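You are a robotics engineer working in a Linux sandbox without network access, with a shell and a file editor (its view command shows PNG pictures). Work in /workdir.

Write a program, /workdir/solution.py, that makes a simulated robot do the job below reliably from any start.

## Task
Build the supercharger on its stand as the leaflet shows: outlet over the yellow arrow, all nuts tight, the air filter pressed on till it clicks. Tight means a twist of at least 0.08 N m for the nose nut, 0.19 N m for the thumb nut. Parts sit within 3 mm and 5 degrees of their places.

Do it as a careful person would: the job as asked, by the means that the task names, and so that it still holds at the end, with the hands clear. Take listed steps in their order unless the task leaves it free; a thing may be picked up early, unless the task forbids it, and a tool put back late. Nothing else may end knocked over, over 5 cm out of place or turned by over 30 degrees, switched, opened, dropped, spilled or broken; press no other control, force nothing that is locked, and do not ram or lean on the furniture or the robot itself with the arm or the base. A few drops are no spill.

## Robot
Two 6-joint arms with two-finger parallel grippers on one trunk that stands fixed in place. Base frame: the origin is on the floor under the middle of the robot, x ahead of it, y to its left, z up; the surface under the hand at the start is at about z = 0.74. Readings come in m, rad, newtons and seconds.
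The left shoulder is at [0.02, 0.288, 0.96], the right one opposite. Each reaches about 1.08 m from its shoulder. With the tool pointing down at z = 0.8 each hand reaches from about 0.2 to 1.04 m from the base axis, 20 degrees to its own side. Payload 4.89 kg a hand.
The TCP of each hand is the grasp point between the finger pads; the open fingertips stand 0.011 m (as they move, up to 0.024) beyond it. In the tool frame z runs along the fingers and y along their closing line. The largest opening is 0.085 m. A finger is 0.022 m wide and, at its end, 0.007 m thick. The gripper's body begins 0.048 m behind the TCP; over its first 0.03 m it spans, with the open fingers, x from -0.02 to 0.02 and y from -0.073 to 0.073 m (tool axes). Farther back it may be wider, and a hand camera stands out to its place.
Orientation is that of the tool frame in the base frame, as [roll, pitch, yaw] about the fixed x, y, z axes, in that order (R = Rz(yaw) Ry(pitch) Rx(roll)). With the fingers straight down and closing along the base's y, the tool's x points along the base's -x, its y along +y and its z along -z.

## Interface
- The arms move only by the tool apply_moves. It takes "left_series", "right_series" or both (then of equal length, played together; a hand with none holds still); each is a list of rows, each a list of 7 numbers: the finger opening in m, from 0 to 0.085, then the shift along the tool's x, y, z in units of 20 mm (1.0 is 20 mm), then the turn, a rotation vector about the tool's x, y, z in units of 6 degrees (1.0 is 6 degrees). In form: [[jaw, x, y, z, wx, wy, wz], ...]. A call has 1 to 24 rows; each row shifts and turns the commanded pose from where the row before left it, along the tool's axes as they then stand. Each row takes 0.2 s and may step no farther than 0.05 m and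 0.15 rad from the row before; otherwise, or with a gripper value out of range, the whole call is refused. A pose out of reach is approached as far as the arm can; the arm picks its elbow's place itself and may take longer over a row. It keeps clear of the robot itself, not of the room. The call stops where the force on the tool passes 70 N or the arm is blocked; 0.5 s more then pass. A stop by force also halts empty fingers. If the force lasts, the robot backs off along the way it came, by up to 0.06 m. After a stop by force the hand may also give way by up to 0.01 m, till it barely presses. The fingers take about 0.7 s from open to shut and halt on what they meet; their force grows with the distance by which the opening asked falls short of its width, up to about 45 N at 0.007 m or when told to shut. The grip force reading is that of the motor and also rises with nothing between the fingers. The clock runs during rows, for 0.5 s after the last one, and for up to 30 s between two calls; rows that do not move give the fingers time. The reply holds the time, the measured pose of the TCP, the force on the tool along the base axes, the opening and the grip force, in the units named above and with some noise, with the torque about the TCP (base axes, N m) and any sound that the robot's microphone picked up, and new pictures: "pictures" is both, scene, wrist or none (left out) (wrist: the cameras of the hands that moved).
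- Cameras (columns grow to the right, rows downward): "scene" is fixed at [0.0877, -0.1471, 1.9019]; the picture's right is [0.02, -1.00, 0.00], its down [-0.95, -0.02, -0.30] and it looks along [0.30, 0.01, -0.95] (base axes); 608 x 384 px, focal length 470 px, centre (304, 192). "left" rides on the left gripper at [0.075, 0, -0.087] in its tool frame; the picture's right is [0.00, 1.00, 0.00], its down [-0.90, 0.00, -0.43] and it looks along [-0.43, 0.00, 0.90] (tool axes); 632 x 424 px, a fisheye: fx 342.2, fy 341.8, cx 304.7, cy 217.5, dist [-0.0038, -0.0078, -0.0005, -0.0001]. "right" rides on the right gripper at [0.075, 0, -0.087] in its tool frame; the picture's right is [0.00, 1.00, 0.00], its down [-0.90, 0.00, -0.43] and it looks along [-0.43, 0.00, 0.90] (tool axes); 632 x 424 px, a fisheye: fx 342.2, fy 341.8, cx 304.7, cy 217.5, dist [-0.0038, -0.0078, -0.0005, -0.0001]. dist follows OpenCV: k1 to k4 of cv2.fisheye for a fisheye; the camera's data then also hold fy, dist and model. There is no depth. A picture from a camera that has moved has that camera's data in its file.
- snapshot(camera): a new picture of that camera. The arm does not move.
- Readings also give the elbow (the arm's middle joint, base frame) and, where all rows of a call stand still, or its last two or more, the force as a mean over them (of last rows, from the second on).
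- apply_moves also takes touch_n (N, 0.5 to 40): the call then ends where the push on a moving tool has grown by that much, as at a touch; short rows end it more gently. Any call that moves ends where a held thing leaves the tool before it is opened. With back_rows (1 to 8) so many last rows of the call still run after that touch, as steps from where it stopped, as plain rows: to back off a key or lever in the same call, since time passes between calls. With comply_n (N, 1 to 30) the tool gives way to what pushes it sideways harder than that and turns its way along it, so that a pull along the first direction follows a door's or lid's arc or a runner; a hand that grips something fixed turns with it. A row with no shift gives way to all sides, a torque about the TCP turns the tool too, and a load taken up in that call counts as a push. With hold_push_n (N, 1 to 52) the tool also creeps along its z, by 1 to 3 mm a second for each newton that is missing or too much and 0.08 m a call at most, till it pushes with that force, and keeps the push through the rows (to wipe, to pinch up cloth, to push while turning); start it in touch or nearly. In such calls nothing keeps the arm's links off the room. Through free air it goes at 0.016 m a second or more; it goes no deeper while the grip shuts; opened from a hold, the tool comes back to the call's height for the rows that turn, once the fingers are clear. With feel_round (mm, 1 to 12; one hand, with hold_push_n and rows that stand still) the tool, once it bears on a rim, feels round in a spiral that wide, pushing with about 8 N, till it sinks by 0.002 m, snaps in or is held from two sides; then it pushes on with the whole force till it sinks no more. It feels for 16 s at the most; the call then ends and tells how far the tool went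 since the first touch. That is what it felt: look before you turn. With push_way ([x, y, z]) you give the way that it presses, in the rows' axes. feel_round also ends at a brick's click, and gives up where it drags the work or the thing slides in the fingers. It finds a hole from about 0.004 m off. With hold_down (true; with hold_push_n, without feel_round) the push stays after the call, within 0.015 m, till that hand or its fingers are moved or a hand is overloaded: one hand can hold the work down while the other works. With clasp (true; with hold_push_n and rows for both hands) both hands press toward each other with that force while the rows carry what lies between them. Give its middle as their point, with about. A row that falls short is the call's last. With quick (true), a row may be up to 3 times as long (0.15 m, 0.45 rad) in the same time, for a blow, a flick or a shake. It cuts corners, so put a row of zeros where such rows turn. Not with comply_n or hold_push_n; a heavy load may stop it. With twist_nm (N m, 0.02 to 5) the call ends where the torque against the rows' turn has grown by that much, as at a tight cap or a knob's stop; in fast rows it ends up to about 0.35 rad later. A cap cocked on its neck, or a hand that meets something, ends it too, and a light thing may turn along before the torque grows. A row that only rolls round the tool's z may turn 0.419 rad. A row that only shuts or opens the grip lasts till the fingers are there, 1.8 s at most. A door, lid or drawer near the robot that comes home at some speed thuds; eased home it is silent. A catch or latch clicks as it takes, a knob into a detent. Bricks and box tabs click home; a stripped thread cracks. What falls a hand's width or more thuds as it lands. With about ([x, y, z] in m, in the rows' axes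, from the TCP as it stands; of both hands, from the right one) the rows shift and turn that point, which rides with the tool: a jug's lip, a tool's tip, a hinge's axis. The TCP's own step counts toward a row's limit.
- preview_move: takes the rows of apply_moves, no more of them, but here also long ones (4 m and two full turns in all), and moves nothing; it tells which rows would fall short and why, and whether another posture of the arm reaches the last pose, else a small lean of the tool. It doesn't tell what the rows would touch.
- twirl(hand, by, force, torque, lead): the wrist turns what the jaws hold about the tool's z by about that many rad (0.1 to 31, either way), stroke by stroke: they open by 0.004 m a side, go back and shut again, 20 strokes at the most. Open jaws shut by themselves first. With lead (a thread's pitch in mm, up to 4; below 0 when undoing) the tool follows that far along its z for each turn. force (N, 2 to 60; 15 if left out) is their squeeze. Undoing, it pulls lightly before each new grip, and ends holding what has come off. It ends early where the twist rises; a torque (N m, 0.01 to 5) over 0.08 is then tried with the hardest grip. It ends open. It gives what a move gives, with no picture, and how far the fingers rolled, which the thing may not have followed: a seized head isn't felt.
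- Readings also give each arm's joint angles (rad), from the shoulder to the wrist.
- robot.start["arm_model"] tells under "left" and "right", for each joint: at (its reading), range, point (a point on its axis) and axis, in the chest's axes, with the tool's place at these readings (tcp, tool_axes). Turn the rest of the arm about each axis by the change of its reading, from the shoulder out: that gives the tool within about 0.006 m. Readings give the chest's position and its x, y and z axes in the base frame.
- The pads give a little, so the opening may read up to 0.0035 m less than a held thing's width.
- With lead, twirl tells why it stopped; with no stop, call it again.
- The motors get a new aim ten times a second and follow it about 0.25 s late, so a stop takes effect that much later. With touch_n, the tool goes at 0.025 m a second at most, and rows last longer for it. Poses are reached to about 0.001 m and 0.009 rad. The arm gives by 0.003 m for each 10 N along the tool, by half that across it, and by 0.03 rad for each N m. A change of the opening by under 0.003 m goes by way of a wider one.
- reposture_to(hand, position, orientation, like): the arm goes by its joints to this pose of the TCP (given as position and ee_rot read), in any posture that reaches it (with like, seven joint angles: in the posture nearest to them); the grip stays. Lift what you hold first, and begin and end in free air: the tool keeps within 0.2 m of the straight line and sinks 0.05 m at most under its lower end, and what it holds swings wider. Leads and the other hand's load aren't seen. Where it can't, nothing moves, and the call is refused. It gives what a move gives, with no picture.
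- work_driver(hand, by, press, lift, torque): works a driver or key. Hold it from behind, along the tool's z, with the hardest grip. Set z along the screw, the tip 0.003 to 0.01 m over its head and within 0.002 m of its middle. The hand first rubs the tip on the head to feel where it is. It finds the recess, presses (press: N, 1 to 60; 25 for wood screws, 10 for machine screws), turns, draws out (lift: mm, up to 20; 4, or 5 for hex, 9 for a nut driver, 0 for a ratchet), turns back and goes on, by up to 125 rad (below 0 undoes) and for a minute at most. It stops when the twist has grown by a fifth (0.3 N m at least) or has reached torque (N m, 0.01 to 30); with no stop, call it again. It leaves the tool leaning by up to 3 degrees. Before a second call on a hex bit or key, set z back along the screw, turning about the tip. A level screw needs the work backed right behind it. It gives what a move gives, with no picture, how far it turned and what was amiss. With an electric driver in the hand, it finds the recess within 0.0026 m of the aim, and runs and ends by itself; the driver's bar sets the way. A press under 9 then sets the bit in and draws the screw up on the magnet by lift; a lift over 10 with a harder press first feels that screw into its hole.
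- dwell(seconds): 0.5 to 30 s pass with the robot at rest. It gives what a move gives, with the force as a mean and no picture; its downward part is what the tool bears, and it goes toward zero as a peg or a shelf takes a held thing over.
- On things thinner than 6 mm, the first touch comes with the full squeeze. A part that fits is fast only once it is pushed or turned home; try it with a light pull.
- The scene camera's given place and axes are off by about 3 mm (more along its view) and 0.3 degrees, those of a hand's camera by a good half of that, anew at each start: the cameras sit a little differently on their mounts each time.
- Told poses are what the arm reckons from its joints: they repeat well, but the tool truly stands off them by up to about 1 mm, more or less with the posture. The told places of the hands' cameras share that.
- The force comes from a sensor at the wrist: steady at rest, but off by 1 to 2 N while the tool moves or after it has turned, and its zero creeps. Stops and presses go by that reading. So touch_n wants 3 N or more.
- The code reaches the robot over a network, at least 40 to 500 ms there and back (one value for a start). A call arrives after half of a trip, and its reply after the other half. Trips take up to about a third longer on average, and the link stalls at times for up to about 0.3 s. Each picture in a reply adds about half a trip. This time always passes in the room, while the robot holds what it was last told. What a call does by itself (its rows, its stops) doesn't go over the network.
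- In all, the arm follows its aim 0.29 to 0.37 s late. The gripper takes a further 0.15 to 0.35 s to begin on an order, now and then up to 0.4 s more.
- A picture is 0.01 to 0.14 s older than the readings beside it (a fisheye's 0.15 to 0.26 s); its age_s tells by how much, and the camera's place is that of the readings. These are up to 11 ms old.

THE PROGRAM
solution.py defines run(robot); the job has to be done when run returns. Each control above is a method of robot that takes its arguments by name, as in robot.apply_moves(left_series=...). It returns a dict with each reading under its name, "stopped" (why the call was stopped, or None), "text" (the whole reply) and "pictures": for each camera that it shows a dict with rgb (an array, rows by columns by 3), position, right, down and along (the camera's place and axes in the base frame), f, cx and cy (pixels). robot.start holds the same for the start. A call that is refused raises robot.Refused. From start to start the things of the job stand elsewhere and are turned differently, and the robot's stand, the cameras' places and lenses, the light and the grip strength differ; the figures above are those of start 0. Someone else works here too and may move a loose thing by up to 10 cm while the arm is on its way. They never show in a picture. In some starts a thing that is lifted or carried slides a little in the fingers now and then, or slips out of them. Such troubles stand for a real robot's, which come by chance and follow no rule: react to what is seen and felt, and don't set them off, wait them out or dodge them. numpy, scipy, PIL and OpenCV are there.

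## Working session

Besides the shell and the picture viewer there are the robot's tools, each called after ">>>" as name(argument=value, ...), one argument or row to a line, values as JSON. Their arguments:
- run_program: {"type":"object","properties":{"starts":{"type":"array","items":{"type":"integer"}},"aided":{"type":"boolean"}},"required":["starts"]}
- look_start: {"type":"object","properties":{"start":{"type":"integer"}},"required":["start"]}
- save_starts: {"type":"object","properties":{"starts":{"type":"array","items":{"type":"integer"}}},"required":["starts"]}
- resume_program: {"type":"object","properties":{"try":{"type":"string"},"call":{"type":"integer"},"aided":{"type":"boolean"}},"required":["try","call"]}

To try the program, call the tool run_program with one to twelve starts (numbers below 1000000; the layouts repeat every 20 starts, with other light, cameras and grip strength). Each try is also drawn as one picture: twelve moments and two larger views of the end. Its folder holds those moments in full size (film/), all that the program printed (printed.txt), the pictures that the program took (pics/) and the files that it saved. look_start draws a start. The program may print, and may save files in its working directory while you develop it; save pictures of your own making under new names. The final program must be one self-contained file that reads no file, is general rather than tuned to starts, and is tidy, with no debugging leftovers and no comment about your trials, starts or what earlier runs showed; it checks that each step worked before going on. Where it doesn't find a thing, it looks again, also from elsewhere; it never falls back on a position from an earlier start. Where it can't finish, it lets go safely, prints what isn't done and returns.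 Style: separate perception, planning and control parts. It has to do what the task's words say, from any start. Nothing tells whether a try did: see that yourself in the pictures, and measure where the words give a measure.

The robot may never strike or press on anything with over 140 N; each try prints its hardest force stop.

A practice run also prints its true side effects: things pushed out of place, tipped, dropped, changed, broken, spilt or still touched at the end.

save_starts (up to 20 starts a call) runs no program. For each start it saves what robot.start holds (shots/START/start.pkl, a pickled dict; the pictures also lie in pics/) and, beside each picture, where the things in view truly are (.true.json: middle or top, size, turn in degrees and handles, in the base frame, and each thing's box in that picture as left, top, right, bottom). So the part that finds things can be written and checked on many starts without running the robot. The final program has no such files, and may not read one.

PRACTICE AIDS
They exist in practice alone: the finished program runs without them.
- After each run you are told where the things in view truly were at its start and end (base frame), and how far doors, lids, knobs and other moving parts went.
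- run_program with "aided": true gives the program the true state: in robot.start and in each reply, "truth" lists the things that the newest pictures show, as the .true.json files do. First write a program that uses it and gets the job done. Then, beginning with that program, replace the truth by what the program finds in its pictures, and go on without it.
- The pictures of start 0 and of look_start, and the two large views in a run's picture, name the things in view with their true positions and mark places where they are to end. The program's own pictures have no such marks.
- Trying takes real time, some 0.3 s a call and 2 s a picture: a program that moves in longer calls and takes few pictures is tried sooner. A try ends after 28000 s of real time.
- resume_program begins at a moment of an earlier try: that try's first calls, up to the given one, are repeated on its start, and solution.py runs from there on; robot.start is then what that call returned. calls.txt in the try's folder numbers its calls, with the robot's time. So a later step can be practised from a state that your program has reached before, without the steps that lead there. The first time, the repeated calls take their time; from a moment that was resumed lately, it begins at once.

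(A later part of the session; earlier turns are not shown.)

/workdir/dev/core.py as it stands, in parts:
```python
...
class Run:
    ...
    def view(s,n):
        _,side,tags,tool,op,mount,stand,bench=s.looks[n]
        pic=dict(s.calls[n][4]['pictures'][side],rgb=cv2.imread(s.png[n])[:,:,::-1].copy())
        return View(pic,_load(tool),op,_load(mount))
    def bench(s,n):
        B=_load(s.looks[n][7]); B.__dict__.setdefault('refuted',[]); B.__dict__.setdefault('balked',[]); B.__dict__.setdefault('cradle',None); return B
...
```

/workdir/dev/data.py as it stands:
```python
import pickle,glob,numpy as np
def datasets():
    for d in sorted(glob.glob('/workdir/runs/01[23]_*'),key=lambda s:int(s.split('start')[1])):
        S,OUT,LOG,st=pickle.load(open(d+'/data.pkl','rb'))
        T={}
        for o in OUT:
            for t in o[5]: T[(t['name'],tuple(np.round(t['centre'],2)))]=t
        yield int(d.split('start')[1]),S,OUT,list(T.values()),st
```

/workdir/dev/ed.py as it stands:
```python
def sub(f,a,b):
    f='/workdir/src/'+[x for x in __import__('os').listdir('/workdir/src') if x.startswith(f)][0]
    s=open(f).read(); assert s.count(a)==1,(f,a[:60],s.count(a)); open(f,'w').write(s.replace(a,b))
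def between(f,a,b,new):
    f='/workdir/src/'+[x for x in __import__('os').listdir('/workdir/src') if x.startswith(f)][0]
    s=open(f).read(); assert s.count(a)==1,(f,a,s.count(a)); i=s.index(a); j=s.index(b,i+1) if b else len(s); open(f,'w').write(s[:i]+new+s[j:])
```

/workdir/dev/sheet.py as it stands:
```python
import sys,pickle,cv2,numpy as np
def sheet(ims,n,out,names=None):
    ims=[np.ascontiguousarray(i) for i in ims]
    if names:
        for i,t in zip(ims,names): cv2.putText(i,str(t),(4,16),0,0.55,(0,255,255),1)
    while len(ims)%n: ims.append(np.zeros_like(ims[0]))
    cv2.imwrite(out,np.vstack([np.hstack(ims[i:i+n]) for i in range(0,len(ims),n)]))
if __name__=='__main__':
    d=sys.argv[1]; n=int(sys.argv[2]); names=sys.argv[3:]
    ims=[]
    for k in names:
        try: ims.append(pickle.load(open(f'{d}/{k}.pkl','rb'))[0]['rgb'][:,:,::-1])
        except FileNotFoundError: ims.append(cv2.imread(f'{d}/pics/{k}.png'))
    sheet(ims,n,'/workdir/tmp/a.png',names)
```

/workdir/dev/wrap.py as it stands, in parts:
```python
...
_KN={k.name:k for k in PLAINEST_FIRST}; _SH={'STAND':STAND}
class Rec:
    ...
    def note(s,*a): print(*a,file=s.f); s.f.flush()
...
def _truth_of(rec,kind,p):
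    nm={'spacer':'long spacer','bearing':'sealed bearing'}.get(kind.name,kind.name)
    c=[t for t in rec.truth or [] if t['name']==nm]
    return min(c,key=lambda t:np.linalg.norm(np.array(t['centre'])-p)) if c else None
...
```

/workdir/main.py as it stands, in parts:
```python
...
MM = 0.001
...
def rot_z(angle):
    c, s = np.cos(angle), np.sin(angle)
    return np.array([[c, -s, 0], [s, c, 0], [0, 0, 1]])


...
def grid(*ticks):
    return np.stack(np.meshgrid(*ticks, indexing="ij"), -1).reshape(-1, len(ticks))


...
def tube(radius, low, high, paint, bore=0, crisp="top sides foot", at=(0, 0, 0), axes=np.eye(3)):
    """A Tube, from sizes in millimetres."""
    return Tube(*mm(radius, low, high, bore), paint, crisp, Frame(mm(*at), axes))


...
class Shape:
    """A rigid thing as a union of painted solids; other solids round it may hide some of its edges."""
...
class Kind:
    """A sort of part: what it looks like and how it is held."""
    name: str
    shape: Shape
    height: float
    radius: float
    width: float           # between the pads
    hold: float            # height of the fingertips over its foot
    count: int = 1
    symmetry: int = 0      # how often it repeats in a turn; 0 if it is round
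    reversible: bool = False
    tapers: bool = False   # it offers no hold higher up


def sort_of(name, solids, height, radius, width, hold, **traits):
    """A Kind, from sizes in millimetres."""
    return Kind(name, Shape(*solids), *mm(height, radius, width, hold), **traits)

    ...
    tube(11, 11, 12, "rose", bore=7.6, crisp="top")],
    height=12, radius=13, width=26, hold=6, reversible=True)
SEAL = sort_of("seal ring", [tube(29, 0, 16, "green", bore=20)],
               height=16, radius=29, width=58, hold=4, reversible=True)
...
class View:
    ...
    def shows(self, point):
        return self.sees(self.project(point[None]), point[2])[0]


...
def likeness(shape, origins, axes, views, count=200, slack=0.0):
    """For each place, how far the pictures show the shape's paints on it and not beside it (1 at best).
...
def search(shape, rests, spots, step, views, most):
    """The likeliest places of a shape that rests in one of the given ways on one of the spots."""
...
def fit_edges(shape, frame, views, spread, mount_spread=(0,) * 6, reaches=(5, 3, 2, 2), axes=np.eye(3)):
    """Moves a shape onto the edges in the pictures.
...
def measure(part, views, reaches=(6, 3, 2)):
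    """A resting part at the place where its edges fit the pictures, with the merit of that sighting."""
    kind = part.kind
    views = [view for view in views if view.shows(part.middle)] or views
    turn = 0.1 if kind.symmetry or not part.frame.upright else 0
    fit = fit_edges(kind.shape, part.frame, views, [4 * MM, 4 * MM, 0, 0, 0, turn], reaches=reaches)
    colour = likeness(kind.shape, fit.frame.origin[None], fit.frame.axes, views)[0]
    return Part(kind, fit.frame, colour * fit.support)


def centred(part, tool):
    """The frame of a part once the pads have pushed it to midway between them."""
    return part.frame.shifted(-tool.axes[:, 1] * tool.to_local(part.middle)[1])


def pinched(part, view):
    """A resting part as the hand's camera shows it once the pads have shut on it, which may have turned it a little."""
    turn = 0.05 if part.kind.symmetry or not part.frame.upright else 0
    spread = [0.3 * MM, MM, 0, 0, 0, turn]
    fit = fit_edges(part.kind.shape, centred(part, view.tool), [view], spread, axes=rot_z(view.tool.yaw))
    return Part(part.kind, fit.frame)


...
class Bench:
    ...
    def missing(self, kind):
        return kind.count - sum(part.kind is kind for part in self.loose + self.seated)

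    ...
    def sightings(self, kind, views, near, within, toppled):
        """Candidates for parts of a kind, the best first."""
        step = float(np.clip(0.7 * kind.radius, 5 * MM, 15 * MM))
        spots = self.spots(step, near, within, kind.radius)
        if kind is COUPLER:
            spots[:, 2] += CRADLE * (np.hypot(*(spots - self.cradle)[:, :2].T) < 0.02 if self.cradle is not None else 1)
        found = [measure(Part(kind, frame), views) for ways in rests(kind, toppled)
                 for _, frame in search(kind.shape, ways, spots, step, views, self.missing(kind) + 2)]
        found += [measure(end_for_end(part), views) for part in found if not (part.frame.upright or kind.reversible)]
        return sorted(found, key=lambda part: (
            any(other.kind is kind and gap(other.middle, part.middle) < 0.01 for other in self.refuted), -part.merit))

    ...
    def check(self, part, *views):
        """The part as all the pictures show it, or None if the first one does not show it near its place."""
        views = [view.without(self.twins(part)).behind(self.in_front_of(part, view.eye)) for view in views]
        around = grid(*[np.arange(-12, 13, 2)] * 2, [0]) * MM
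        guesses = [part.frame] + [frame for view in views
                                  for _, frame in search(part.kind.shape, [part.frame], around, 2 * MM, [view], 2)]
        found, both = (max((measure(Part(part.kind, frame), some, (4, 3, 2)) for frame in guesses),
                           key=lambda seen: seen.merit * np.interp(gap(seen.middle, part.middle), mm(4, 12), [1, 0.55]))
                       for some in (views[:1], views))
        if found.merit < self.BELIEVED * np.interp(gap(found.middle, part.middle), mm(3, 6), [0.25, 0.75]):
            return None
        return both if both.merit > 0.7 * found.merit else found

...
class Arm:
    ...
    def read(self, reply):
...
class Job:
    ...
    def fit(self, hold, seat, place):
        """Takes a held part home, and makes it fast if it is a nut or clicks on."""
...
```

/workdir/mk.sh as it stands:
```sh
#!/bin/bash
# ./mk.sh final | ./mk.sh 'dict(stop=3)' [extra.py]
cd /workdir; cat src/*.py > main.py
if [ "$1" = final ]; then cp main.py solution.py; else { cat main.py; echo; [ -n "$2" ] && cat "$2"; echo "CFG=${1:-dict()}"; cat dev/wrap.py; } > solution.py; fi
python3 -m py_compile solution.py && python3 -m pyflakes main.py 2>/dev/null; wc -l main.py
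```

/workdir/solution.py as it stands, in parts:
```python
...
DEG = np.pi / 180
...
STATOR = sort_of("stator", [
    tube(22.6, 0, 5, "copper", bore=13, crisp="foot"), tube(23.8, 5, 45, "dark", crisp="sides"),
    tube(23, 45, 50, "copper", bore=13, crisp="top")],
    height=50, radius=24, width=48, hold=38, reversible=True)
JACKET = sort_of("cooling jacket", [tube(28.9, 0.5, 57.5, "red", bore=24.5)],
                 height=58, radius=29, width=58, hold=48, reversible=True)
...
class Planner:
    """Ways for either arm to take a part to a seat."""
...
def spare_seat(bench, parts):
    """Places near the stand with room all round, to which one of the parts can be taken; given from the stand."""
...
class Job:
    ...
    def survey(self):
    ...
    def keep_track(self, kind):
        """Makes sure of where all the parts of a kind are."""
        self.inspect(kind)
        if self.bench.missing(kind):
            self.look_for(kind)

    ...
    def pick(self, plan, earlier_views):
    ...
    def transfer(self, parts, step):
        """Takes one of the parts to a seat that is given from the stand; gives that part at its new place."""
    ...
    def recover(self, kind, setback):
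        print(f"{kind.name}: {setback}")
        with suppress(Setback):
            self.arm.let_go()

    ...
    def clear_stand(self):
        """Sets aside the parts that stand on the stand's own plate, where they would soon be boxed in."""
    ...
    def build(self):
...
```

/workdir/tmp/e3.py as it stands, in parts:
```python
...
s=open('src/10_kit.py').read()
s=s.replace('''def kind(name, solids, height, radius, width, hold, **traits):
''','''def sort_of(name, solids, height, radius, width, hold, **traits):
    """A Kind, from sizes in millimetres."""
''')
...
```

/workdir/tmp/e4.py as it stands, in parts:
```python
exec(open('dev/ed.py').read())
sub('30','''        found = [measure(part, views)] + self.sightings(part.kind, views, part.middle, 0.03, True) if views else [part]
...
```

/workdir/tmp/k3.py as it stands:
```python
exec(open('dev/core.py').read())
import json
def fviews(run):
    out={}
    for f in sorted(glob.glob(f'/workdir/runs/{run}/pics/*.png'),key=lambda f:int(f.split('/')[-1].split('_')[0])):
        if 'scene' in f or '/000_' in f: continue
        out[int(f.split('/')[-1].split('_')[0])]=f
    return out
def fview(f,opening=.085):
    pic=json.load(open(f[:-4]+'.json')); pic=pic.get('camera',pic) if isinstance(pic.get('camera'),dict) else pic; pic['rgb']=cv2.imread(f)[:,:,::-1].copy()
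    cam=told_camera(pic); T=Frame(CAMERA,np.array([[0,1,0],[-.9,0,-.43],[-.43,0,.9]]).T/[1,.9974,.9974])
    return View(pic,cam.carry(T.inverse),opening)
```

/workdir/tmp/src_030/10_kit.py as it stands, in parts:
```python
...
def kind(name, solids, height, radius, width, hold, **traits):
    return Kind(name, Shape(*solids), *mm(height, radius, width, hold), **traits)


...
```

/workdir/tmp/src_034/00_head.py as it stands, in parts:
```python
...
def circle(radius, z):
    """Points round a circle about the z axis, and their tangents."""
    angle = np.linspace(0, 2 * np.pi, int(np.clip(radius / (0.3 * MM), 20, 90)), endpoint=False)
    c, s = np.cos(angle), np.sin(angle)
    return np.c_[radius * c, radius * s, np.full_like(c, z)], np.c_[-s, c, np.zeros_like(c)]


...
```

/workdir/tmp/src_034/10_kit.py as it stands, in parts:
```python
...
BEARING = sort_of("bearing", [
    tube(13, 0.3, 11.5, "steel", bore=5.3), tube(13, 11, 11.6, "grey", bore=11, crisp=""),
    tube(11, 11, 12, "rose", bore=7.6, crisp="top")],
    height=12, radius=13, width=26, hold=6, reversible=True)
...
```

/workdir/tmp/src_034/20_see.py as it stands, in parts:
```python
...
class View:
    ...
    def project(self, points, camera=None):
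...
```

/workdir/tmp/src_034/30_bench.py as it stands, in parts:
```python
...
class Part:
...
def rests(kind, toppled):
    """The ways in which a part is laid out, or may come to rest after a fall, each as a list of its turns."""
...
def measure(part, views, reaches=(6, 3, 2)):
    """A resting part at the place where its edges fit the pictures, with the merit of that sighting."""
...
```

```bash
cd /workdir && python3 - <<'E'
exec(open('dev/ed.py').read())
sub('10','''    tapers: bool = False   # it offers no hold higher up
''','''    tapers: bool = False   # it offers no hold higher up
    on_side: Shape = None  # what it looks like on its side, if its colours are then in the shade

    def look(self, frame):
        return self.shape if frame.upright or not self.on_side else self.on_side
''')
sub('10','''    height=12, radius=13, width=26, hold=6, reversible=True)
''','''    height=12, radius=13, width=26, hold=6, reversible=True,
    on_side=Shape(tube(13, 0.3, 11.7, "grey", bore=11), tube(11, 0, 12, "steel", bore=7.6, crisp="top foot"),
                  tube(7.6, 0.3, 11.7, "steel", bore=5.3, crisp="")))
''')
sub('30','''    kind = part.kind
    views = [view for view in views if view.shows(part.middle)] or views
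''','''    kind, look = part.kind, part.kind.look(part.frame)
    views = [view for view in views if view.shows(part.middle)] or views
''')
sub('30','''    fit = fit_edges(kind.shape, part.frame, views, [4 * MM, 4 * MM, 0, 0, 0, turn], reaches=reaches)
    colour = likeness(kind.shape, fit.frame.origin[None], fit.frame.axes, views)[0]
''','''    fit = fit_edges(look, part.frame, views, [4 * MM, 4 * MM, 0, 0, 0, turn], reaches=reaches)
    colour = likeness(look, fit.frame.origin[None], fit.frame.axes, views)[0]
''')
sub('30','''fit_edges(part.kind.shape, centred(part, view.tool), [view], spread, axes=rot_z(view.tool.yaw))''','''fit_edges(part.kind.look(part.frame), centred(part, view.tool), [view], spread, axes=rot_z(view.tool.yaw))''')
sub('30','''search(kind.shape, ways, spots, step, views, self.missing(kind) + 2)]''','''search(kind.look(ways[0]), ways, spots, step, views, self.missing(kind) + 2)]''')
sub('30','''        around = grid(*[np.arange(-12, 13, 2)] * 2, [0]) * MM
        guesses = [part.frame] + [frame for view in views
                                  for _, frame in search(part.kind.shape, [part.frame], around, 2 * MM, [view], 2)]
''','''        look, around = part.kind.look(part.frame), grid(*[np.arange(-12, 13, 2)] * 2, [0]) * MM
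        guesses = [part.frame] + [frame for view in views
                                  for _, frame in search(look, [part.frame], around, 2 * MM, [view], 2)]
''')
E
cat src/*.py > main.py; cat dev/core.py | head -60; cat runs/034_start69/printed.txt; grep -c . runs/034_start69/calls.txt; ls runs/034_start69/pics/*.png | wc -l
```

```text
import glob,sys,pickle,time
sys.path.insert(0,'/workdir/dev')
for _f in sorted(glob.glob('/workdir/src/*.py')): exec(compile(open(_f).read(),_f,'exec'))
from sheet import sheet
from data import datasets
np.set_printoptions(precision=2,suppress=True,linewidth=200)
TN={'long spacer':'spacer','sealed bearing':'bearing'}
KINDS=PLAINEST_FIRST; KN={k.name:k for k in KINDS}
def true_frame(t):
    k=KN[TN.get(t['name'],t['name'])]; c=np.array(t['centre']); yaw=t['yaw']*DEG
    if t['tilt']>45 or k is COUPLER:
        A=rot_z(yaw)@LYING; return k,Frame(c-A[:,2]*k.height/2,A)
    if k is VOLUTE: c=c-.0145*heading(yaw)
    return k,Frame(at_height(c,t['foot_top_z'][0]),rot_z(yaw))
def crop(v,P,half,n=300,shapes=(),gamma=.75):
    uv=v.project(np.array(P)); h=half*342/np.linalg.norm(P-v.eye); s=2*h/n
    M=np.array([[s,0,uv[0]-h],[0,s,uv[1]-h]])
    im=cv2.warpAffine(v.picture['rgb'][:,:,::-1].copy(),M,(n,n),flags=cv2.INTER_CUBIC|cv2.WARP_INVERSE_MAP)
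    im=((im/255.)**gamma*255).astype(np.uint8)
    for sh,f in shapes:
        p,_=sh.edges(f.to_local(v.eye))
        for q in (v.project(f.to_world(p))-(uv-h))/s: cv2.circle(im,tuple((q*8).astype(int)),6,(255,255,0),-1,cv2.LINE_AA,3)
    return im
def overlay(v,shapes):
    im=v.picture['rgb'][:,:,::-1].copy()
    for sh,f in shapes:
        p,_=sh.edges(f.to_local(v.eye))
        for q in v.project(f.to_world(p)):
            if abs(q).max()<2000: cv2.circle(im,tuple(np.round(q).astype(int)),0,(255,255,0),-1)
    return im
def dviews(OUT): return [View(o[2],Frame(o[3],o[4]),.085) for o in OUT]
def cviews(n,OUT):
    CAL=pickle.load(open('/workdir/tmp/cal.pkl','rb'))
    return [View(o[2],Frame(o[3],o[4]),.085,Frame(*CAL[n,o[1]][:2])) for o in OUT]
# per-primitive residual analysis: for each rim, fit dr and dz from misses
def prim_report(items):
    acc={}
    for sh,f,v in items:
        eye=f.to_local(v.eye); allp,_=sh.edges(eye); tree=cKDTree(allp)
        for si,s in enumerate(sh.solids):
            for ei,(p,t) in enumerate(s.edges(s.frame.to_local(eye))):
                P=s.frame.to_world(p); ok=tree.query(P)[0]<1e-7
                if ok.sum()<2: continue
                if isinstance(s,Tube):
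                    key=('r%.1f'%(np.hypot(*p[0,:2])*1e3),'z%.1f'%(p[:,2].mean()*1e3),'side' if abs(t[0,2])>.5 else 'rim')
                    rad=unit(p*[1,1,0])
                elif isinstance(s,Ball): key=('ball',); rad=unit(p)
                else:
                    if abs(t[0,2])>.5: continue
                    mid=s.bounds.mean(0); key=('box',str((np.ptp(s.bounds,axis=0)*1e3).round()),'hi' if p[0,2]>mid[2] else 'lo'); rad=unit((p.mean(0)-mid)*[1,1,0])*np.ones_like(p)
                A=f.axes@s.frame.axes; W=f.to_world(P[ok])
                shown,px,nn,miss=trace_edges(v,v.camera,W,t[ok]@A.T,2.5)
                a=((v.project(W+rad[ok]@A.T*1e-3)-px)*nn).sum(1); b=((v.project(W+A[:,2]*1e-3)-px)*nn).sum(1)
                acc.setdefault(key,[]).append(np.c_[a,b,miss][shown])
    for k,r in acc.items():
        r=np.vstack(r); g=np.isfinite(r[:,2])
        if g.sum()<10: continue
        x=least_squares(lambda x:np.r_[r[g,:2]@x-r[g,2],x*.3],[0,0],loss='cauchy',f_scale=.4); e=x.fun[:-2]
        print('  ',*k,'n',len(r),'found %.2f'%g.mean(),'dr,dz',x.x,'mad %.2f'%np.median(abs(e)))
def benches(want=()):
bearing: it slipped in the fingers
bearing: it is not to be seen
bearing: it is not to be seen
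bearing: it is not to be seen
bearing: it is not to be seen
bearing: it is not to be seen
bearing: it is not to be seen
bearing: it is not to be seen
bearing: it is not to be seen
bearing: it is not to be seen
Stopped: the bearing could not be fitted. Not done: bearing, seal ring, shaft collar, compressor wheel, nose nut, volute, thumb nut, thumb nut, thumb nut, thumb nut, outlet coupler, air filter.
469
131
```

```bash
cd /workdir && cat > tmp/k6.py <<'E'
exec(open('tmp/k3.py').read())
F=fviews('034_start69'); P=np.array([.433,.091,.753]); ns=sorted(F)[-63:]
print(ns)
# groups of look_for pictures
for lo in (0,8,16):
    V=[fview(F[n]) for n in ns[lo:lo+8]]
    t=time.time()
    spots=grid(np.arange(.25,.95,.009),np.arange(-.5,.5,.009),[.74])
    for ways in rests(BEARING,True):
        found=[measure(Part(BEARING,f),V) for _,f in search(BEARING.look(ways[0]),ways,spots,.009,V,4)]
        print(lo,len(ways),[(tuple((p.middle*1e3).round()[:2]),round(p.merit,2)) for p in found],'%.1fs'%(time.time()-t))
E
python3 tmp/k6.py
```

```text
[324, 327, 329, 331, 337, 339, 341, 346, 348, 351, 354, 356, 361, 363, 365, 371, 373, 376, 378, 380, 385, 387, 389, 395, 397, 400, 402, 404, 410, 412, 414, 419, 421, 424, 426, 429, 434, 436, 438, 443, 445, 449, 451, 453, 458, 460, 462, 467, 469, 473, 475, 477, 482, 484, 486, 491, 493, 497, 499, 501, 506, 508, 510]
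0 1 [((np.float64(328.0), np.float64(54.0)), np.float64(0.09)), ((np.float64(941.0), np.float64(-488.0)), np.float64(0.03)), ((np.float64(777.0), np.float64(-338.0)), np.float64(0.04)), ((np.float64(456.0), np.float64(-132.0)), np.float64(0.04))] 0.9s
0 10 [((np.float64(432.0), np.float64(93.0)), np.float64(0.32)), ((np.float64(776.0), np.float64(-336.0)), np.float64(0.16)), ((np.float64(449.0), np.float64(-128.0)), np.float64(0.1)), ((np.float64(566.0), np.float64(-438.0)), np.float64(0.14))] 2.8s
8 1 [((np.float64(932.0), np.float64(-508.0)), np.float64(0.11)), ((np.float64(784.0), np.float64(-342.0)), np.float64(0.05)), ((np.float64(269.0), np.float64(316.0)), np.float64(0.01)), ((np.float64(723.0), np.float64(56.0)), np.float64(0.03))] 0.7s
8 10 [((np.float64(568.0), np.float64(-444.0)), np.float64(0.17)), ((np.float64(568.0), np.float64(-444.0)), np.float64(0.17)), ((np.float64(608.0), np.float64(278.0)), np.float64(0.15)), ((np.float64(776.0), np.float64(-331.0)), np.float64(0.15))] 2.7s
16 1 [((np.float64(945.0), np.float64(-479.0)), np.float64(0.08)), ((np.float64(777.0), np.float64(-338.0)), np.float64(0.04)), ((np.float64(613.0), np.float64(279.0)), np.float64(0.03)), ((np.float64(575.0), np.float64(-452.0)), np.float64(0.03))] 0.7s
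16 10 [((np.float64(951.0), np.float64(-473.0)), np.float64(0.42)), ((np.float64(779.0), np.float64(-335.0)), np.float64(0.17)), ((np.float64(569.0), np.float64(-444.0)), np.float64(0.18)), ((np.float64(919.0), np.float64(-479.0)), np.float64(0.19))] 2.7s
```

```bash
cd /workdir && cat > tmp/k6.py <<'E'
exec(open('tmp/k3.py').read())
F=fviews('034_start69'); P=np.array([.433,.091,.753]); ns=sorted(F)[-63:]
for lo in range(0,56,7):
    V=[fview(F[n]) for n in ns[lo:lo+7]]
    spots=grid(np.arange(.40,.47,.009),np.arange(.06,.12,.009),[.74])
    ways=rests(BEARING,True)[1]
    out=[]
    for sc,f in search(BEARING.look(ways[0]),ways,spots,.009,V,2):
        p=measure(Part(BEARING,f),V); out.append('%s sc %.2f m %.2f'%((p.middle*1e3).round()[:2],sc,p.merit))
    print(lo,[int(v.shows(P)) for v in V],out)
V=[fview(F[n]) for n in ns[7:14]]
sheetims=[cv2.resize(v.picture['rgb'][:,:,::-1],None,fx=.62,fy=.62,interpolation=cv2.INTER_AREA) for v in V[:6]]
for im,v in zip(sheetims,V): cv2.circle(im,tuple((v.project(P)*.62).astype(int)),12,(0,0,255),1)
cv2.imwrite('tmp/a.png',np.vstack([np.hstack(sheetims[:3]),np.hstack(sheetims[3:])]))
E
rm -f tmp/a.png; python3 tmp/k6.py
```

```text
0 [0, 1, 0, 0, 0, 1, 0] ['[432.  94.] sc 0.50 m 0.38', '[398. 111.] sc 0.20 m 0.05']
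7 [1, 1, 1, 1, 1, 0, 0] ['[434.  91.] sc 0.59 m 0.40']
14 [1, 1, 1, 1, 1, 1, 0] ['[434.  92.] sc 0.52 m 0.40']
21 [1, 1, 1, 1, 0, 1, 0] ['[434.  92.] sc 0.66 m 0.49']
28 [1, 0, 0, 0, 1, 0, 0] ['[432.  95.] sc 0.40 m 0.12', '[396. 113.] sc 0.20 m 0.05']
35 [1, 1, 1, 1, 1, 1, 0] ['[434.  91.] sc 0.64 m 0.48']
42 [1, 1, 1, 1, 1, 1, 0] ['[434.  93.] sc 0.57 m 0.36']
49 [1, 0, 0, 0, 1, 0, 1] ['[433.  93.] sc 0.48 m 0.34', '[400. 110.] sc 0.14 m 0.03']
```

View /workdir/tmp/a.png

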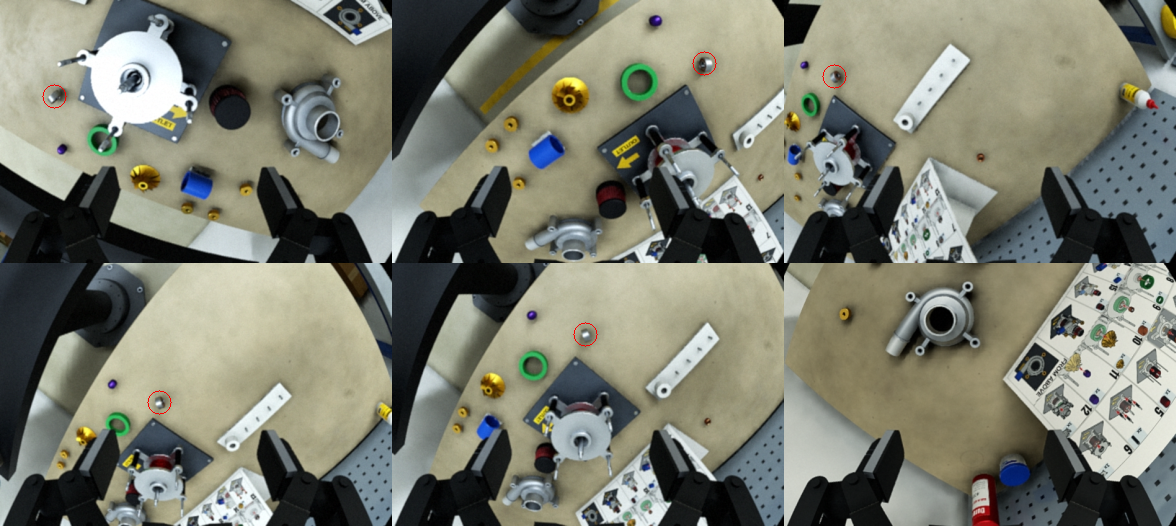

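```bash
cd /workdir && cat > dev/topple.py <<'E'

def topple(job,rec):
    job.survey(); job.clear_stand()
    real=tips_toward_use; onward=Planner.onward_cost
    for name in CFG['kinds']:
        kind=_KN[name]
        for _ in range(3):
            job.keep_track(kind)
            part=next(p for p in job.bench.loose if p.kind is kind)
            globals()['tips_toward_use']=lambda part,pick: abs(abs(pick.tilt)-45*DEG)<.02
            Planner.onward_cost=lambda s,p:0.
            try:
                left=job.transfer([part],replace(spare_seat(job.bench,[part]),tipping=True))
                job.arm.look(); t=_truth_of(rec,kind,left.middle)
                rec.note('## toppled',name,left.middle*1e3,t and (t['centre'],t['tilt']),'call',rec.n); break
            except Setback as e:
                rec.note('## topple failed',name,e); job.recover(kind,e)
            finally:
                globals()['tips_toward_use']=real; Planner.onward_cost=onward
    lf=Job.look_for
    def look_for(self,kind):
        lf(self,kind); rec.note('## looked',kind.name,'missing',self.bench.missing(kind),[('%s z%.0f m%.2f'%(p.middle*1e3,p.frame.axes[2,2],p.merit)) for p in self.bench.loose if p.kind is kind],'call',rec.n)
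        pickle.dump((rec.log,rec.looks),open('log.pkl','wb'))
    Job.look_for=look_for; Job.TRIES=6
    job.steps=[s for s in job.steps if s.kind not in (STATOR,JACKET)]
    job.survey=lambda:None
    job.build()
E
./mk.sh 'dict(before=topple,kinds=["bearing","seal ring"],stop=10)' dev/topple.py; grep -h "slip\|fell\|left the" runs/028_*/printed.txt runs/032_*/printed.txt runs/034_*/printed.txt | sed 's/^[0-9]* //' | sort | uniq -c
```

```text
2107 main.py
      1 air filter: it slipped in the fingers
      2 bearing: it slipped in the fingers
      2 compressor wheel: it slipped in the fingers
      1 cooling jacket: it slipped in the fingers
      1 spacer: it fell off
      1 spacer: it slipped in the fingers
      1 stator: it slipped in the fingers
      2 thumb nut: it slipped in the fingers
```

>>> run_program(
  starts=[89,83,95,99],
  aided=true,
)

```text
start 89: the program ran to its end; ended at 548 s after 357 calls; force stops 0; side effects: none; picture: runs/035_start89/film.png
truly, at the start (base frame, m): rotor middle [0.625, 0.115, 0.822], turned -90.0 degrees; stator middle [0.541, 0.112, 0.765], turned -70.0 degrees; cooling jacket middle [0.358, 0.149, 0.769], turned -158.0 degrees; long spacer middle [0.638, 0.196, 0.775], turned -60.0 degrees; long spacer middle [0.778, 0.305, 0.767], turned -37.0 degrees; long spacer middle [0.679, 0.002, 0.767], turned 43.0 degrees; long spacer middle [0.658, -0.185, 0.767], turned 23.0 degrees; back plate middle [0.497, 0.37, 0.749], turned -15.0 degrees; sealed bearing middle [0.438, 0.099, 0.746], turned -60.0 degrees; seal ring middle [0.392, -0.022, 0.748], turned -79.0 degrees; shaft collar middle [0.803, 0.142, 0.745], turned 14.0 degrees; compressor wheel middle [0.345, -0.122, 0.753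], turned -77.0 degrees; volute middle [0.605, -0.345, 0.775], turned -88.0 degrees; outlet coupler middle [0.39, -0.21, 0.763], turned 90.0 degrees; nose nut middle [0.329, 0.057, 0.75], turned -36.0 degrees; thumb nut middle [0.322, -0.288, 0.748], turned 60.0 degrees
truly, at the end (base frame, m): rotor middle [0.54, -0.05, 0.814], turned -93.0 degrees; stator middle [0.541, 0.112, 0.765], turned -70.0 degrees; cooling jacket middle [0.358, 0.149, 0.769], turned -158.0 degrees; long spacer middle [0.54, 0.021, 0.793], turned -76.0 degrees; long spacer middle [0.611, -0.05, 0.793], turned -57.0 degrees; long spacer middle [0.54, -0.121, 0.793], turned 72.0 degrees; long spacer middle [0.469, -0.05, 0.793], turned 51.0 degrees; back plate middle [0.54, -0.05, 0.83], turned -90.0 degrees; sealed bearing middle [0.54, -0.05, 0.833], turned 0.0 degrees; seal ring middle [0.54, -0.05, 0.837], turned 27.0 degrees; shaft collar middle [0.803, 0.142, 0.745], turned 14.0 degrees; compressor wheel middle [0.345, -0.122, 0.753], turned -77.0 degrees; volute middle [0.605, -0.345, 0.775], turned -88.0 degrees; outlet coupler middle [0.39, -0.21, 0.763], turned 90.0 degrees; nose nut middle [0.329, 0.057, 0.75], turned -36.0 degrees; thumb nut middle [0.322, -0.288, 0.748], turned 60.0 degrees
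246 bearing: it offers no hold

start 83: the program ran to its end; ended at 851 s after 615 calls; force stops 3, the hardest at 74 N; side effects: none; picture: runs/035_start83/film.png
truly, at the start (base frame, m): rotor middle [0.625, 0.065, 0.822], turned -90.0 degrees; stator middle [0.693, 0.221, 0.765], turned 107.0 degrees; cooling jacket middle [0.665, -0.147, 0.769], turned -5.0 degrees; long spacer middle [0.676, -0.005, 0.767], turned 110.0 degrees; long spacer middle [0.773, 0.228, 0.767], turned -98.0 degrees; long spacer middle [0.571, -0.06, 0.777], turned 27.0 degrees; long spacer middle [0.492, -0.117, 0.777], turned 177.0 degrees; back plate middle [0.473, 0.204, 0.749], turned -37.0 degrees; sealed bearing middle [0.321, -0.004, 0.746], turned -168.0 degrees; seal ring middle [0.414, 0.04, 0.748], turned -103.0 degrees; shaft collar middle [0.327, 0.281, 0.745], turned 31.0 degrees; compressor wheel middle [0.403, -0.177, 0.753], turned -11.0 degrees; volute middle [0.573, -0.461, 0.775], turned -26.0 degrees; outlet coupler middle [0.39, -0.26, 0.763], turned 90.0 degrees; nose nut middle [0.509, -0.231, 0.75], turned -158.0 degrees; thumb nut middle [0.39, -0.347, 0.748], turned 25.0 degrees
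truly, at the end (base frame, m): rotor middle [0.54, -0.1, 0.814], turned -93.0 degrees; stator middle [0.693, 0.221, 0.765], turned 107.0 degrees; cooling jacket middle [0.665, -0.147, 0.769], turned -5.0 degrees; long spacer middle [0.469, -0.1, 0.794], turned 104.0 degrees; long spacer middle [0.54, -0.171, 0.793], turned 34.0 degrees; long spacer middle [0.611, -0.1, 0.793], turned 60.0 degrees; long spacer middle [0.54, -0.029, 0.793], turned -129.0 degrees; back plate middle [0.54, -0.1, 0.83], turned -90.0 degrees; sealed bearing middle [0.54, -0.1, 0.833], turned -158.0 degrees; seal ring middle [0.54, -0.101, 0.837], turned 129.0 degrees; shaft collar middle [0.327, 0.281, 0.745], turned 31.0 degrees; compressor wheel middle [0.403, -0.177, 0.753], turned -11.0 degrees; volute middle [0.573, -0.461, 0.775], turned -26.0 degrees; outlet coupler middle [0.39, -0.26, 0.763], turned 90.0 degrees; nose nut middle [0.509, -0.231, 0.75], turned -158.0 degrees; thumb nut middle [0.39, -0.347, 0.748], turned 25.0 degrees
105 bearing: it slipped in the fingers
195 spacer: the left hand did not get through
282 spacer: it fell off
409 bearing: it is not to be seen
445 bearing: it is no longer where it was
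468 bearing: it slipped in the fingers

start 95: the program ran to its end; ended at 779 s after 470 calls; force stops 2, the hardest at 104 N; side effects: none; picture: runs/035_start95/film.png
truly, at the start (base frame, m): rotor middle [0.675, 0.115, 0.822], turned -90.0 degrees; stator middle [0.736, 0.287, 0.765], turned -127.0 degrees; cooling jacket middle [0.5, 0.098, 0.769], turned -79.0 degrees; long spacer middle [0.611, 0.074, 0.746], turned 7.0 degrees; long spacer middle [0.708, -0.043, 0.767], turned -57.0 degrees; long spacer middle [0.558, 0.002, 0.777], turned 92.0 degrees; long spacer middle [0.611, -0.128, 0.777], turned -59.0 degrees; back plate middle [0.54, 0.262, 0.749], turned -48.0 degrees; sealed bearing middle [0.385, 0.214, 0.746], turned 84.0 degrees; seal ring middle [0.367, 0.034, 0.748], turned 109.0 degrees; shaft collar middle [0.437, 0.022, 0.745], turned 102.0 degrees; compressor wheel middle [0.402, -0.066, 0.753], turned 79.0 degrees; volute middle [0.661, -0.392, 0.775], turned -150.0 degrees; outlet coupler middle [0.44, -0.21, 0.763], turned 90.0 degrees; nose nut middle [0.418, -0.375, 0.75], turned 161.0 degrees; thumb nut middle [0.467, -0.291, 0.748], turned 90.0 degrees
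truly, at the end (base frame, m): rotor middle [0.59, -0.05, 0.814], turned -92.0 degrees; stator middle [0.736, 0.287, 0.765], turned -127.0 degrees; cooling jacket middle [0.499, 0.097, 0.769], turned -80.0 degrees; long spacer middle [0.59, -0.121, 0.793], turned -55.0 degrees; long spacer middle [0.519, -0.05, 0.793], turned -85.0 degrees; long spacer middle [0.661, -0.05, 0.793], turned 37.0 degrees; long spacer middle [0.59, 0.021, 0.793], turned 141.0 degrees; back plate middle [0.59, -0.05, 0.83], turned -90.0 degrees; sealed bearing middle [0.59, -0.05, 0.833], turned 45.0 degrees; seal ring middle [0.59, -0.049, 0.837], turned -7.0 degrees; shaft collar middle [0.437, 0.022, 0.745], turned 102.0 degrees; compressor wheel middle [0.402, -0.066, 0.753], turned 79.0 degrees; volute middle [0.661, -0.392, 0.775], turned -150.0 degrees; outlet coupler middle [0.44, -0.21, 0.763], turned 90.0 degrees; nose nut middle [0.418, -0.375, 0.75], turned 161.0 degrees; thumb nut middle [0.467, -0.291, 0.748], turned 90.0 degrees
70 spacer: it is no longer where it was
337 bearing: the fingers did not get hold of it
409 seal ring: the left hand did not get through

start 99: the program ran to its end; ended at 586 s after 404 calls; force stops 0; side effects: none; picture: runs/035_start99/film.png
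truly, at the start (base frame, m): rotor middle [0.925, 0.165, 0.822], turned -90.0 degrees; stator middle [0.81, 0.186, 0.765], turned -97.0 degrees; cooling jacket middle [0.702, 0.184, 0.769], turned -84.0 degrees; long spacer middle [0.886, 0.106, 0.767], turned 61.0 degrees; long spacer middle [0.86, -0.069, 0.777], turned 21.0 degrees; long spacer middle [1.116, 0.284, 0.767], turned -143.0 degrees; long spacer middle [0.987, 0.251, 0.767], turned 156.0 degrees; back plate middle [0.743, 0.368, 0.749], turned 83.0 degrees; sealed bearing middle [0.612, 0.276, 0.746], turned 127.0 degrees; seal ring middle [0.637, 0.077, 0.748], turned -153.0 degrees; shaft collar middle [0.88, 0.122, 0.745], turned 33.0 degrees; compressor wheel middle [0.648, -0.011, 0.753], turned -87.0 degrees; volute middle [0.819, -0.347, 0.775], turned 85.0 degrees; outlet coupler middle [0.69, -0.16, 0.763], turned 90.0 degrees; nose nut middle [0.636, -0.328, 0.75], turned 113.0 degrees; thumb nut middle [0.615, -0.122, 0.748], turned 134.0 degrees
truly, at the end (base frame, m): rotor middle [0.84, 0.0, 0.814], turned -90.0 degrees; stator middle [0.81, 0.186, 0.765], turned -97.0 degrees; cooling jacket middle [0.702, 0.184, 0.769], turned -84.0 degrees; long spacer middle [0.84, 0.071, 0.793], turned 30.0 degrees; long spacer middle [0.769, 0.0, 0.793], turned 40.0 degrees; long spacer middle [0.84, -0.071, 0.793], turned -134.0 degrees; long spacer middle [0.911, 0.0, 0.793], turned 145.0 degrees; back plate middle [0.84, -0.001, 0.83], turned 90.0 degrees; sealed bearing middle [0.831, 0.291, 0.753], turned 150.0 degrees; seal ring middle [0.69, 0.097, 0.768], turned -89.0 degrees; shaft collar middle [0.88, 0.122, 0.745], turned 33.0 degrees; compressor wheel middle [0.648, -0.011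, 0.753], turned -87.0 degrees; volute middle [0.819, -0.347, 0.775], turned 85.0 degrees; outlet coupler middle [0.69, -0.16, 0.763], turned 90.0 degrees; nose nut middle [0.636, -0.328, 0.75], turned 113.0 degrees; thumb nut middle [0.615, -0.122, 0.748], turned 134.0 degrees
249 back plate: it is no longer where it was
302 bearing: the fingers did not get hold of it
320 bearing: the fingers did not get hold of it
341 bearing: the fingers did not get hold of it
359 bearing: the fingers met something on the way in
379 bearing: the fingers did not get hold of it
400 bearing: the fingers did not get hold of it
402 Stopped: the bearing could not be fitted. Not done: bearing, seal ring, shaft collar, compressor wheel, nose nut, volute, thumb nut, thumb nut, thumb nut, thumb nut, outlet coupler, air filter.
```

```bash
cd /workdir; for s in 89 83 95 99; do echo "--- $s"; grep -h '^##\|PRINT' runs/035_start$s/trace.txt | cut -c1-170; done; grep -n "force" runs/035_start95/trace.txt | cut -c1-260; grep -n "force" runs/035_start83/trace.txt | cut -c1-260; cat dev/seg.sh
```

```text
--- 89
## toppled bearing [489.8 219.5 753. ] ([0.489, 0.22, 0.753], 90) call 57
## toppled seal ring [489.8 219.5 769. ] ([0.571, 0.217, 0.748], 0) call 80
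## looked bearing missing 0 ['[633.8 105.3 753. ] z0 m0.24'] call 246
   PRINT bearing: it offers no hold
## looked bearing missing 0 ['[490.5 219.8 753. ] z0 m0.46'] call 274
--- 83
## topple failed bearing it slipped in the fingers
   PRINT bearing: it slipped in the fingers
## toppled bearing [ 569.7 -330.3  753. ] ([0.568, -0.331, 0.753], 90) call 141
## toppled seal ring [389.7  49.7 769. ] ([0.389, 0.053, 0.769], 90) call 164
   PRINT spacer: the left hand did not get through
## looked spacer missing 0 ['[675.2  -5.3 767.5] z1 m0.81', '[491.8  92.4 767.5] z1 m0.84', '[500.3 -33.5 757. ] z0 m0.49'] call 282
   PRINT spacer: it fell off
## looked bearing missing 1 [] call 409
   PRINT bearing: it is not to be seen
## looked bearing missing 0 ['[628.8  58.9 761. ] z0 m0.20'] call 437
   PRINT bearing: it is no longer where it was
   PRINT bearing: it slipped in the fingers
## looked bearing missing 0 ['[ 566.9 -330.2  753. ] z0 m0.52'] call 496
--- 95
   PRINT spacer: it is no longer where it was
## toppled bearing [559.8 159.8 753. ] ([0.56, 0.162, 0.753], 90) call 129
## toppled seal ring [559.8 159.8 769. ] ([0.551, 0.061, 0.754], 166) call 152
## looked bearing missing 0 ['[686.1 110.  761. ] z0 m0.19'] call 323
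   PRINT bearing: the fingers did not get hold of it
## looked bearing missing 0 ['[566.1 155.  753. ] z0 m0.50'] call 354
   PRINT seal ring: the left hand did not get through
--- 99
## toppled bearing [830.4 289.6 753. ] ([0.831, 0.291, 0.753], 90) call 85
## toppled seal ring [690.4  89.6 769. ] ([0.69, 0.097, 0.768], 90) call 109
   PRINT back plate: it is no longer where it was
## looked bearing missing 0 ['[903.7 152.4 753. ] z0 m0.19'] call 291
   PRINT bearing: the fingers did not get hold of it
   PRINT bearing: the fingers did not get hold of it
   PRINT bearing: the fingers did not get hold of it
   PRINT bearing: the fingers met something on the way in
   PRINT bearing: the fingers did not get hold of it
   PRINT bearing: the fingers did not get hold of it
   PRINT Stopped: the bearing could not be fitted. Not done: bearing, seal ring, shaft collar, compressor wheel, nose nut, volute, thumb nut, thumb nut, thumb nut, thumb 
127:100 t183 move<feel<fit r n4 p[ 437.2 -140.1  807.5] F[-0.3  1.   0.7] T[-130  -50  -40] o13.9 stopped=stopped in row 4 (right hand): the force on the tool changed by as much as was asked; the commanded pose now lies on the row's line, as far 
225:173 t285 move<feel<slide_on l n5 p[589.4 -50.2 878.5] F[0.5 0.1 0.2] T[-80 -70  30] o9.9 stopped=stopped in row 4 (left hand): the force on the tool changed by as much as was asked; the commanded pose now lies on the row's line, as far a
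543:408 t660 move<travel<look_at l n3 p[582.   -8.9 894. ] F[ 1.3 -0.3 -1.1] T[  0 180 -10] o69.9 stopped=stopped in row 3 (left hand): the force on the tool passed its limit at 70 N (the readings are from after the stop); the commanded pose is n stops so far=
544:409 t662 move<go<travel l n5 p[577.7   0.4 890.1] F[ 1.6  1.5 -0.1] T[-160  200    0] o86.1 stopped=stopped in row 3 (left hand): the force on the tool passed its limit at 104 N (the readings are from after the stop); the commanded pose is  stops so far=2,
69:59 t110 move<feel<fit r n4 p[ 687.6 -391.1  806.1] F[0.2 0.2 0.3] T[-20  30   0] o13.1 stopped=stopped in row 4 (right hand): the force on the tool changed by as much as was asked; the commanded pose now lies on the row's line, as far 
106:87 t143 move<feel<fit r n4 p[491.5  92.9 807. ] F[0.2 0.1 0.3] T[20  0  0] o14.1 stopped=stopped in row 3 (right hand): the force on the tool changed by as much as was asked; the commanded pose now lies on the row's line, as far 
244:188 t270 move<feel<slide_on l n5 p[ 539.9 -100.5  878.3] F[ 0.3 -0.9  0.6] T[  90 -110   20] o9.9 stopped=stopped in row 4 (left hand): the force on the tool changed by as much as was asked; the commanded pose now lies on the row's line, as far a
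253:194 t288 move<travel<look_at l n4 p[535.1 -57.5 899.4] F[ 0.8 -0.4  0.3] T[ 40 100   0] o68.8 stopped=stopped in row 3 (left hand): the force on the tool passed its limit at 70 N (the readings are from after the stop); the commanded pose is n stops so far=
254:195 t289 move<go<travel l n5 p[535.7 -49.3 900.1] F[ 0.8 -0.1 -0.1] T[-20 120 -40] o81.3 stopped=stopped in row 3 (left hand): the force on the tool passed its limit at 71 N (the readings are from after the stop); the commanded pose is n stops so far=2, th
330:254 t363 move<feel<slide_on l n11 p[528.5 -22.8 947.4] F[-0.4  0.3  1.4] T[-70 -30 -20] o14.1 stopped=stopped in row 11 (left hand): the force on the tool changed by as much as was asked; the commanded pose now lies on the row's line, as far  stops so far=
331:255 t364 move<feel<slide_on l n3 p[528.4 -22.8 947.4] F[0.  0.  0.6] T[-10   0  10] o14.1 stopped=stopped in row 3 (left hand): the force on the tool changed by as much as was asked; the commanded pose now lies on the row's line, as far a stops so far=2, t
333:257 t383 move<feel<slide_on l n20 p[526.8 -27.7 942.4] F[ 0.1 -0.7  0.4] T[80 30 10] o12.8 stopped=stopped in row 3 (left hand): the force on the tool changed by as much as was asked; the commanded pose now lies on the row's line, as far a stops so far=2, 
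334:258 t385 move<feel<slide_on l n20 p[526.  -29.3 906.5] F[ 0.4 -0.1  0. ] T[-10 130  20] o12.8 stopped=stopped in row 10 (left hand): the force on the tool changed by as much as was asked; the commanded pose now lies on the row's line, as far  stops so far=
335:259 t386 move<feel<slide_on l n13 p[525.9 -29.2 906.5] F[-0.5 -0.3  0.6] T[ 10 -40 -10] o12.8 stopped=stopped in row 3 (left hand): the force on the tool changed by as much as was asked; the commanded pose now lies on the row's line, as far a stops so far=
628:468 t673 move<carry<fit l n3 p[641.9  54.5 798. ] F[0.1 0.1 1.2] T[-20 -30 -10] o15.7 stopped=stopped in row 3 (left hand): the force on the tool passed its limit at 74 N (the readings are from after the stop); the commanded pose is n stops so far=3, the h
#!/bin/bash
# seg.sh run from to [pattern]
awk -v a=$2 -v b=$3 '{if($1~/^[0-9]+$/)n=$1} n>=a&&n<=b' runs/$1/trace.txt | grep -E "${4:-.}" | sed -E 's/stopped=stopped in row//; s/the force on the tool changed.*/TOUCH/; s/T\[[^]]*\] //; s/ t[0-9]+ / /; s/the commanded pose.*//; s/ +/ /g' | cut -c1-${W:-170}
```

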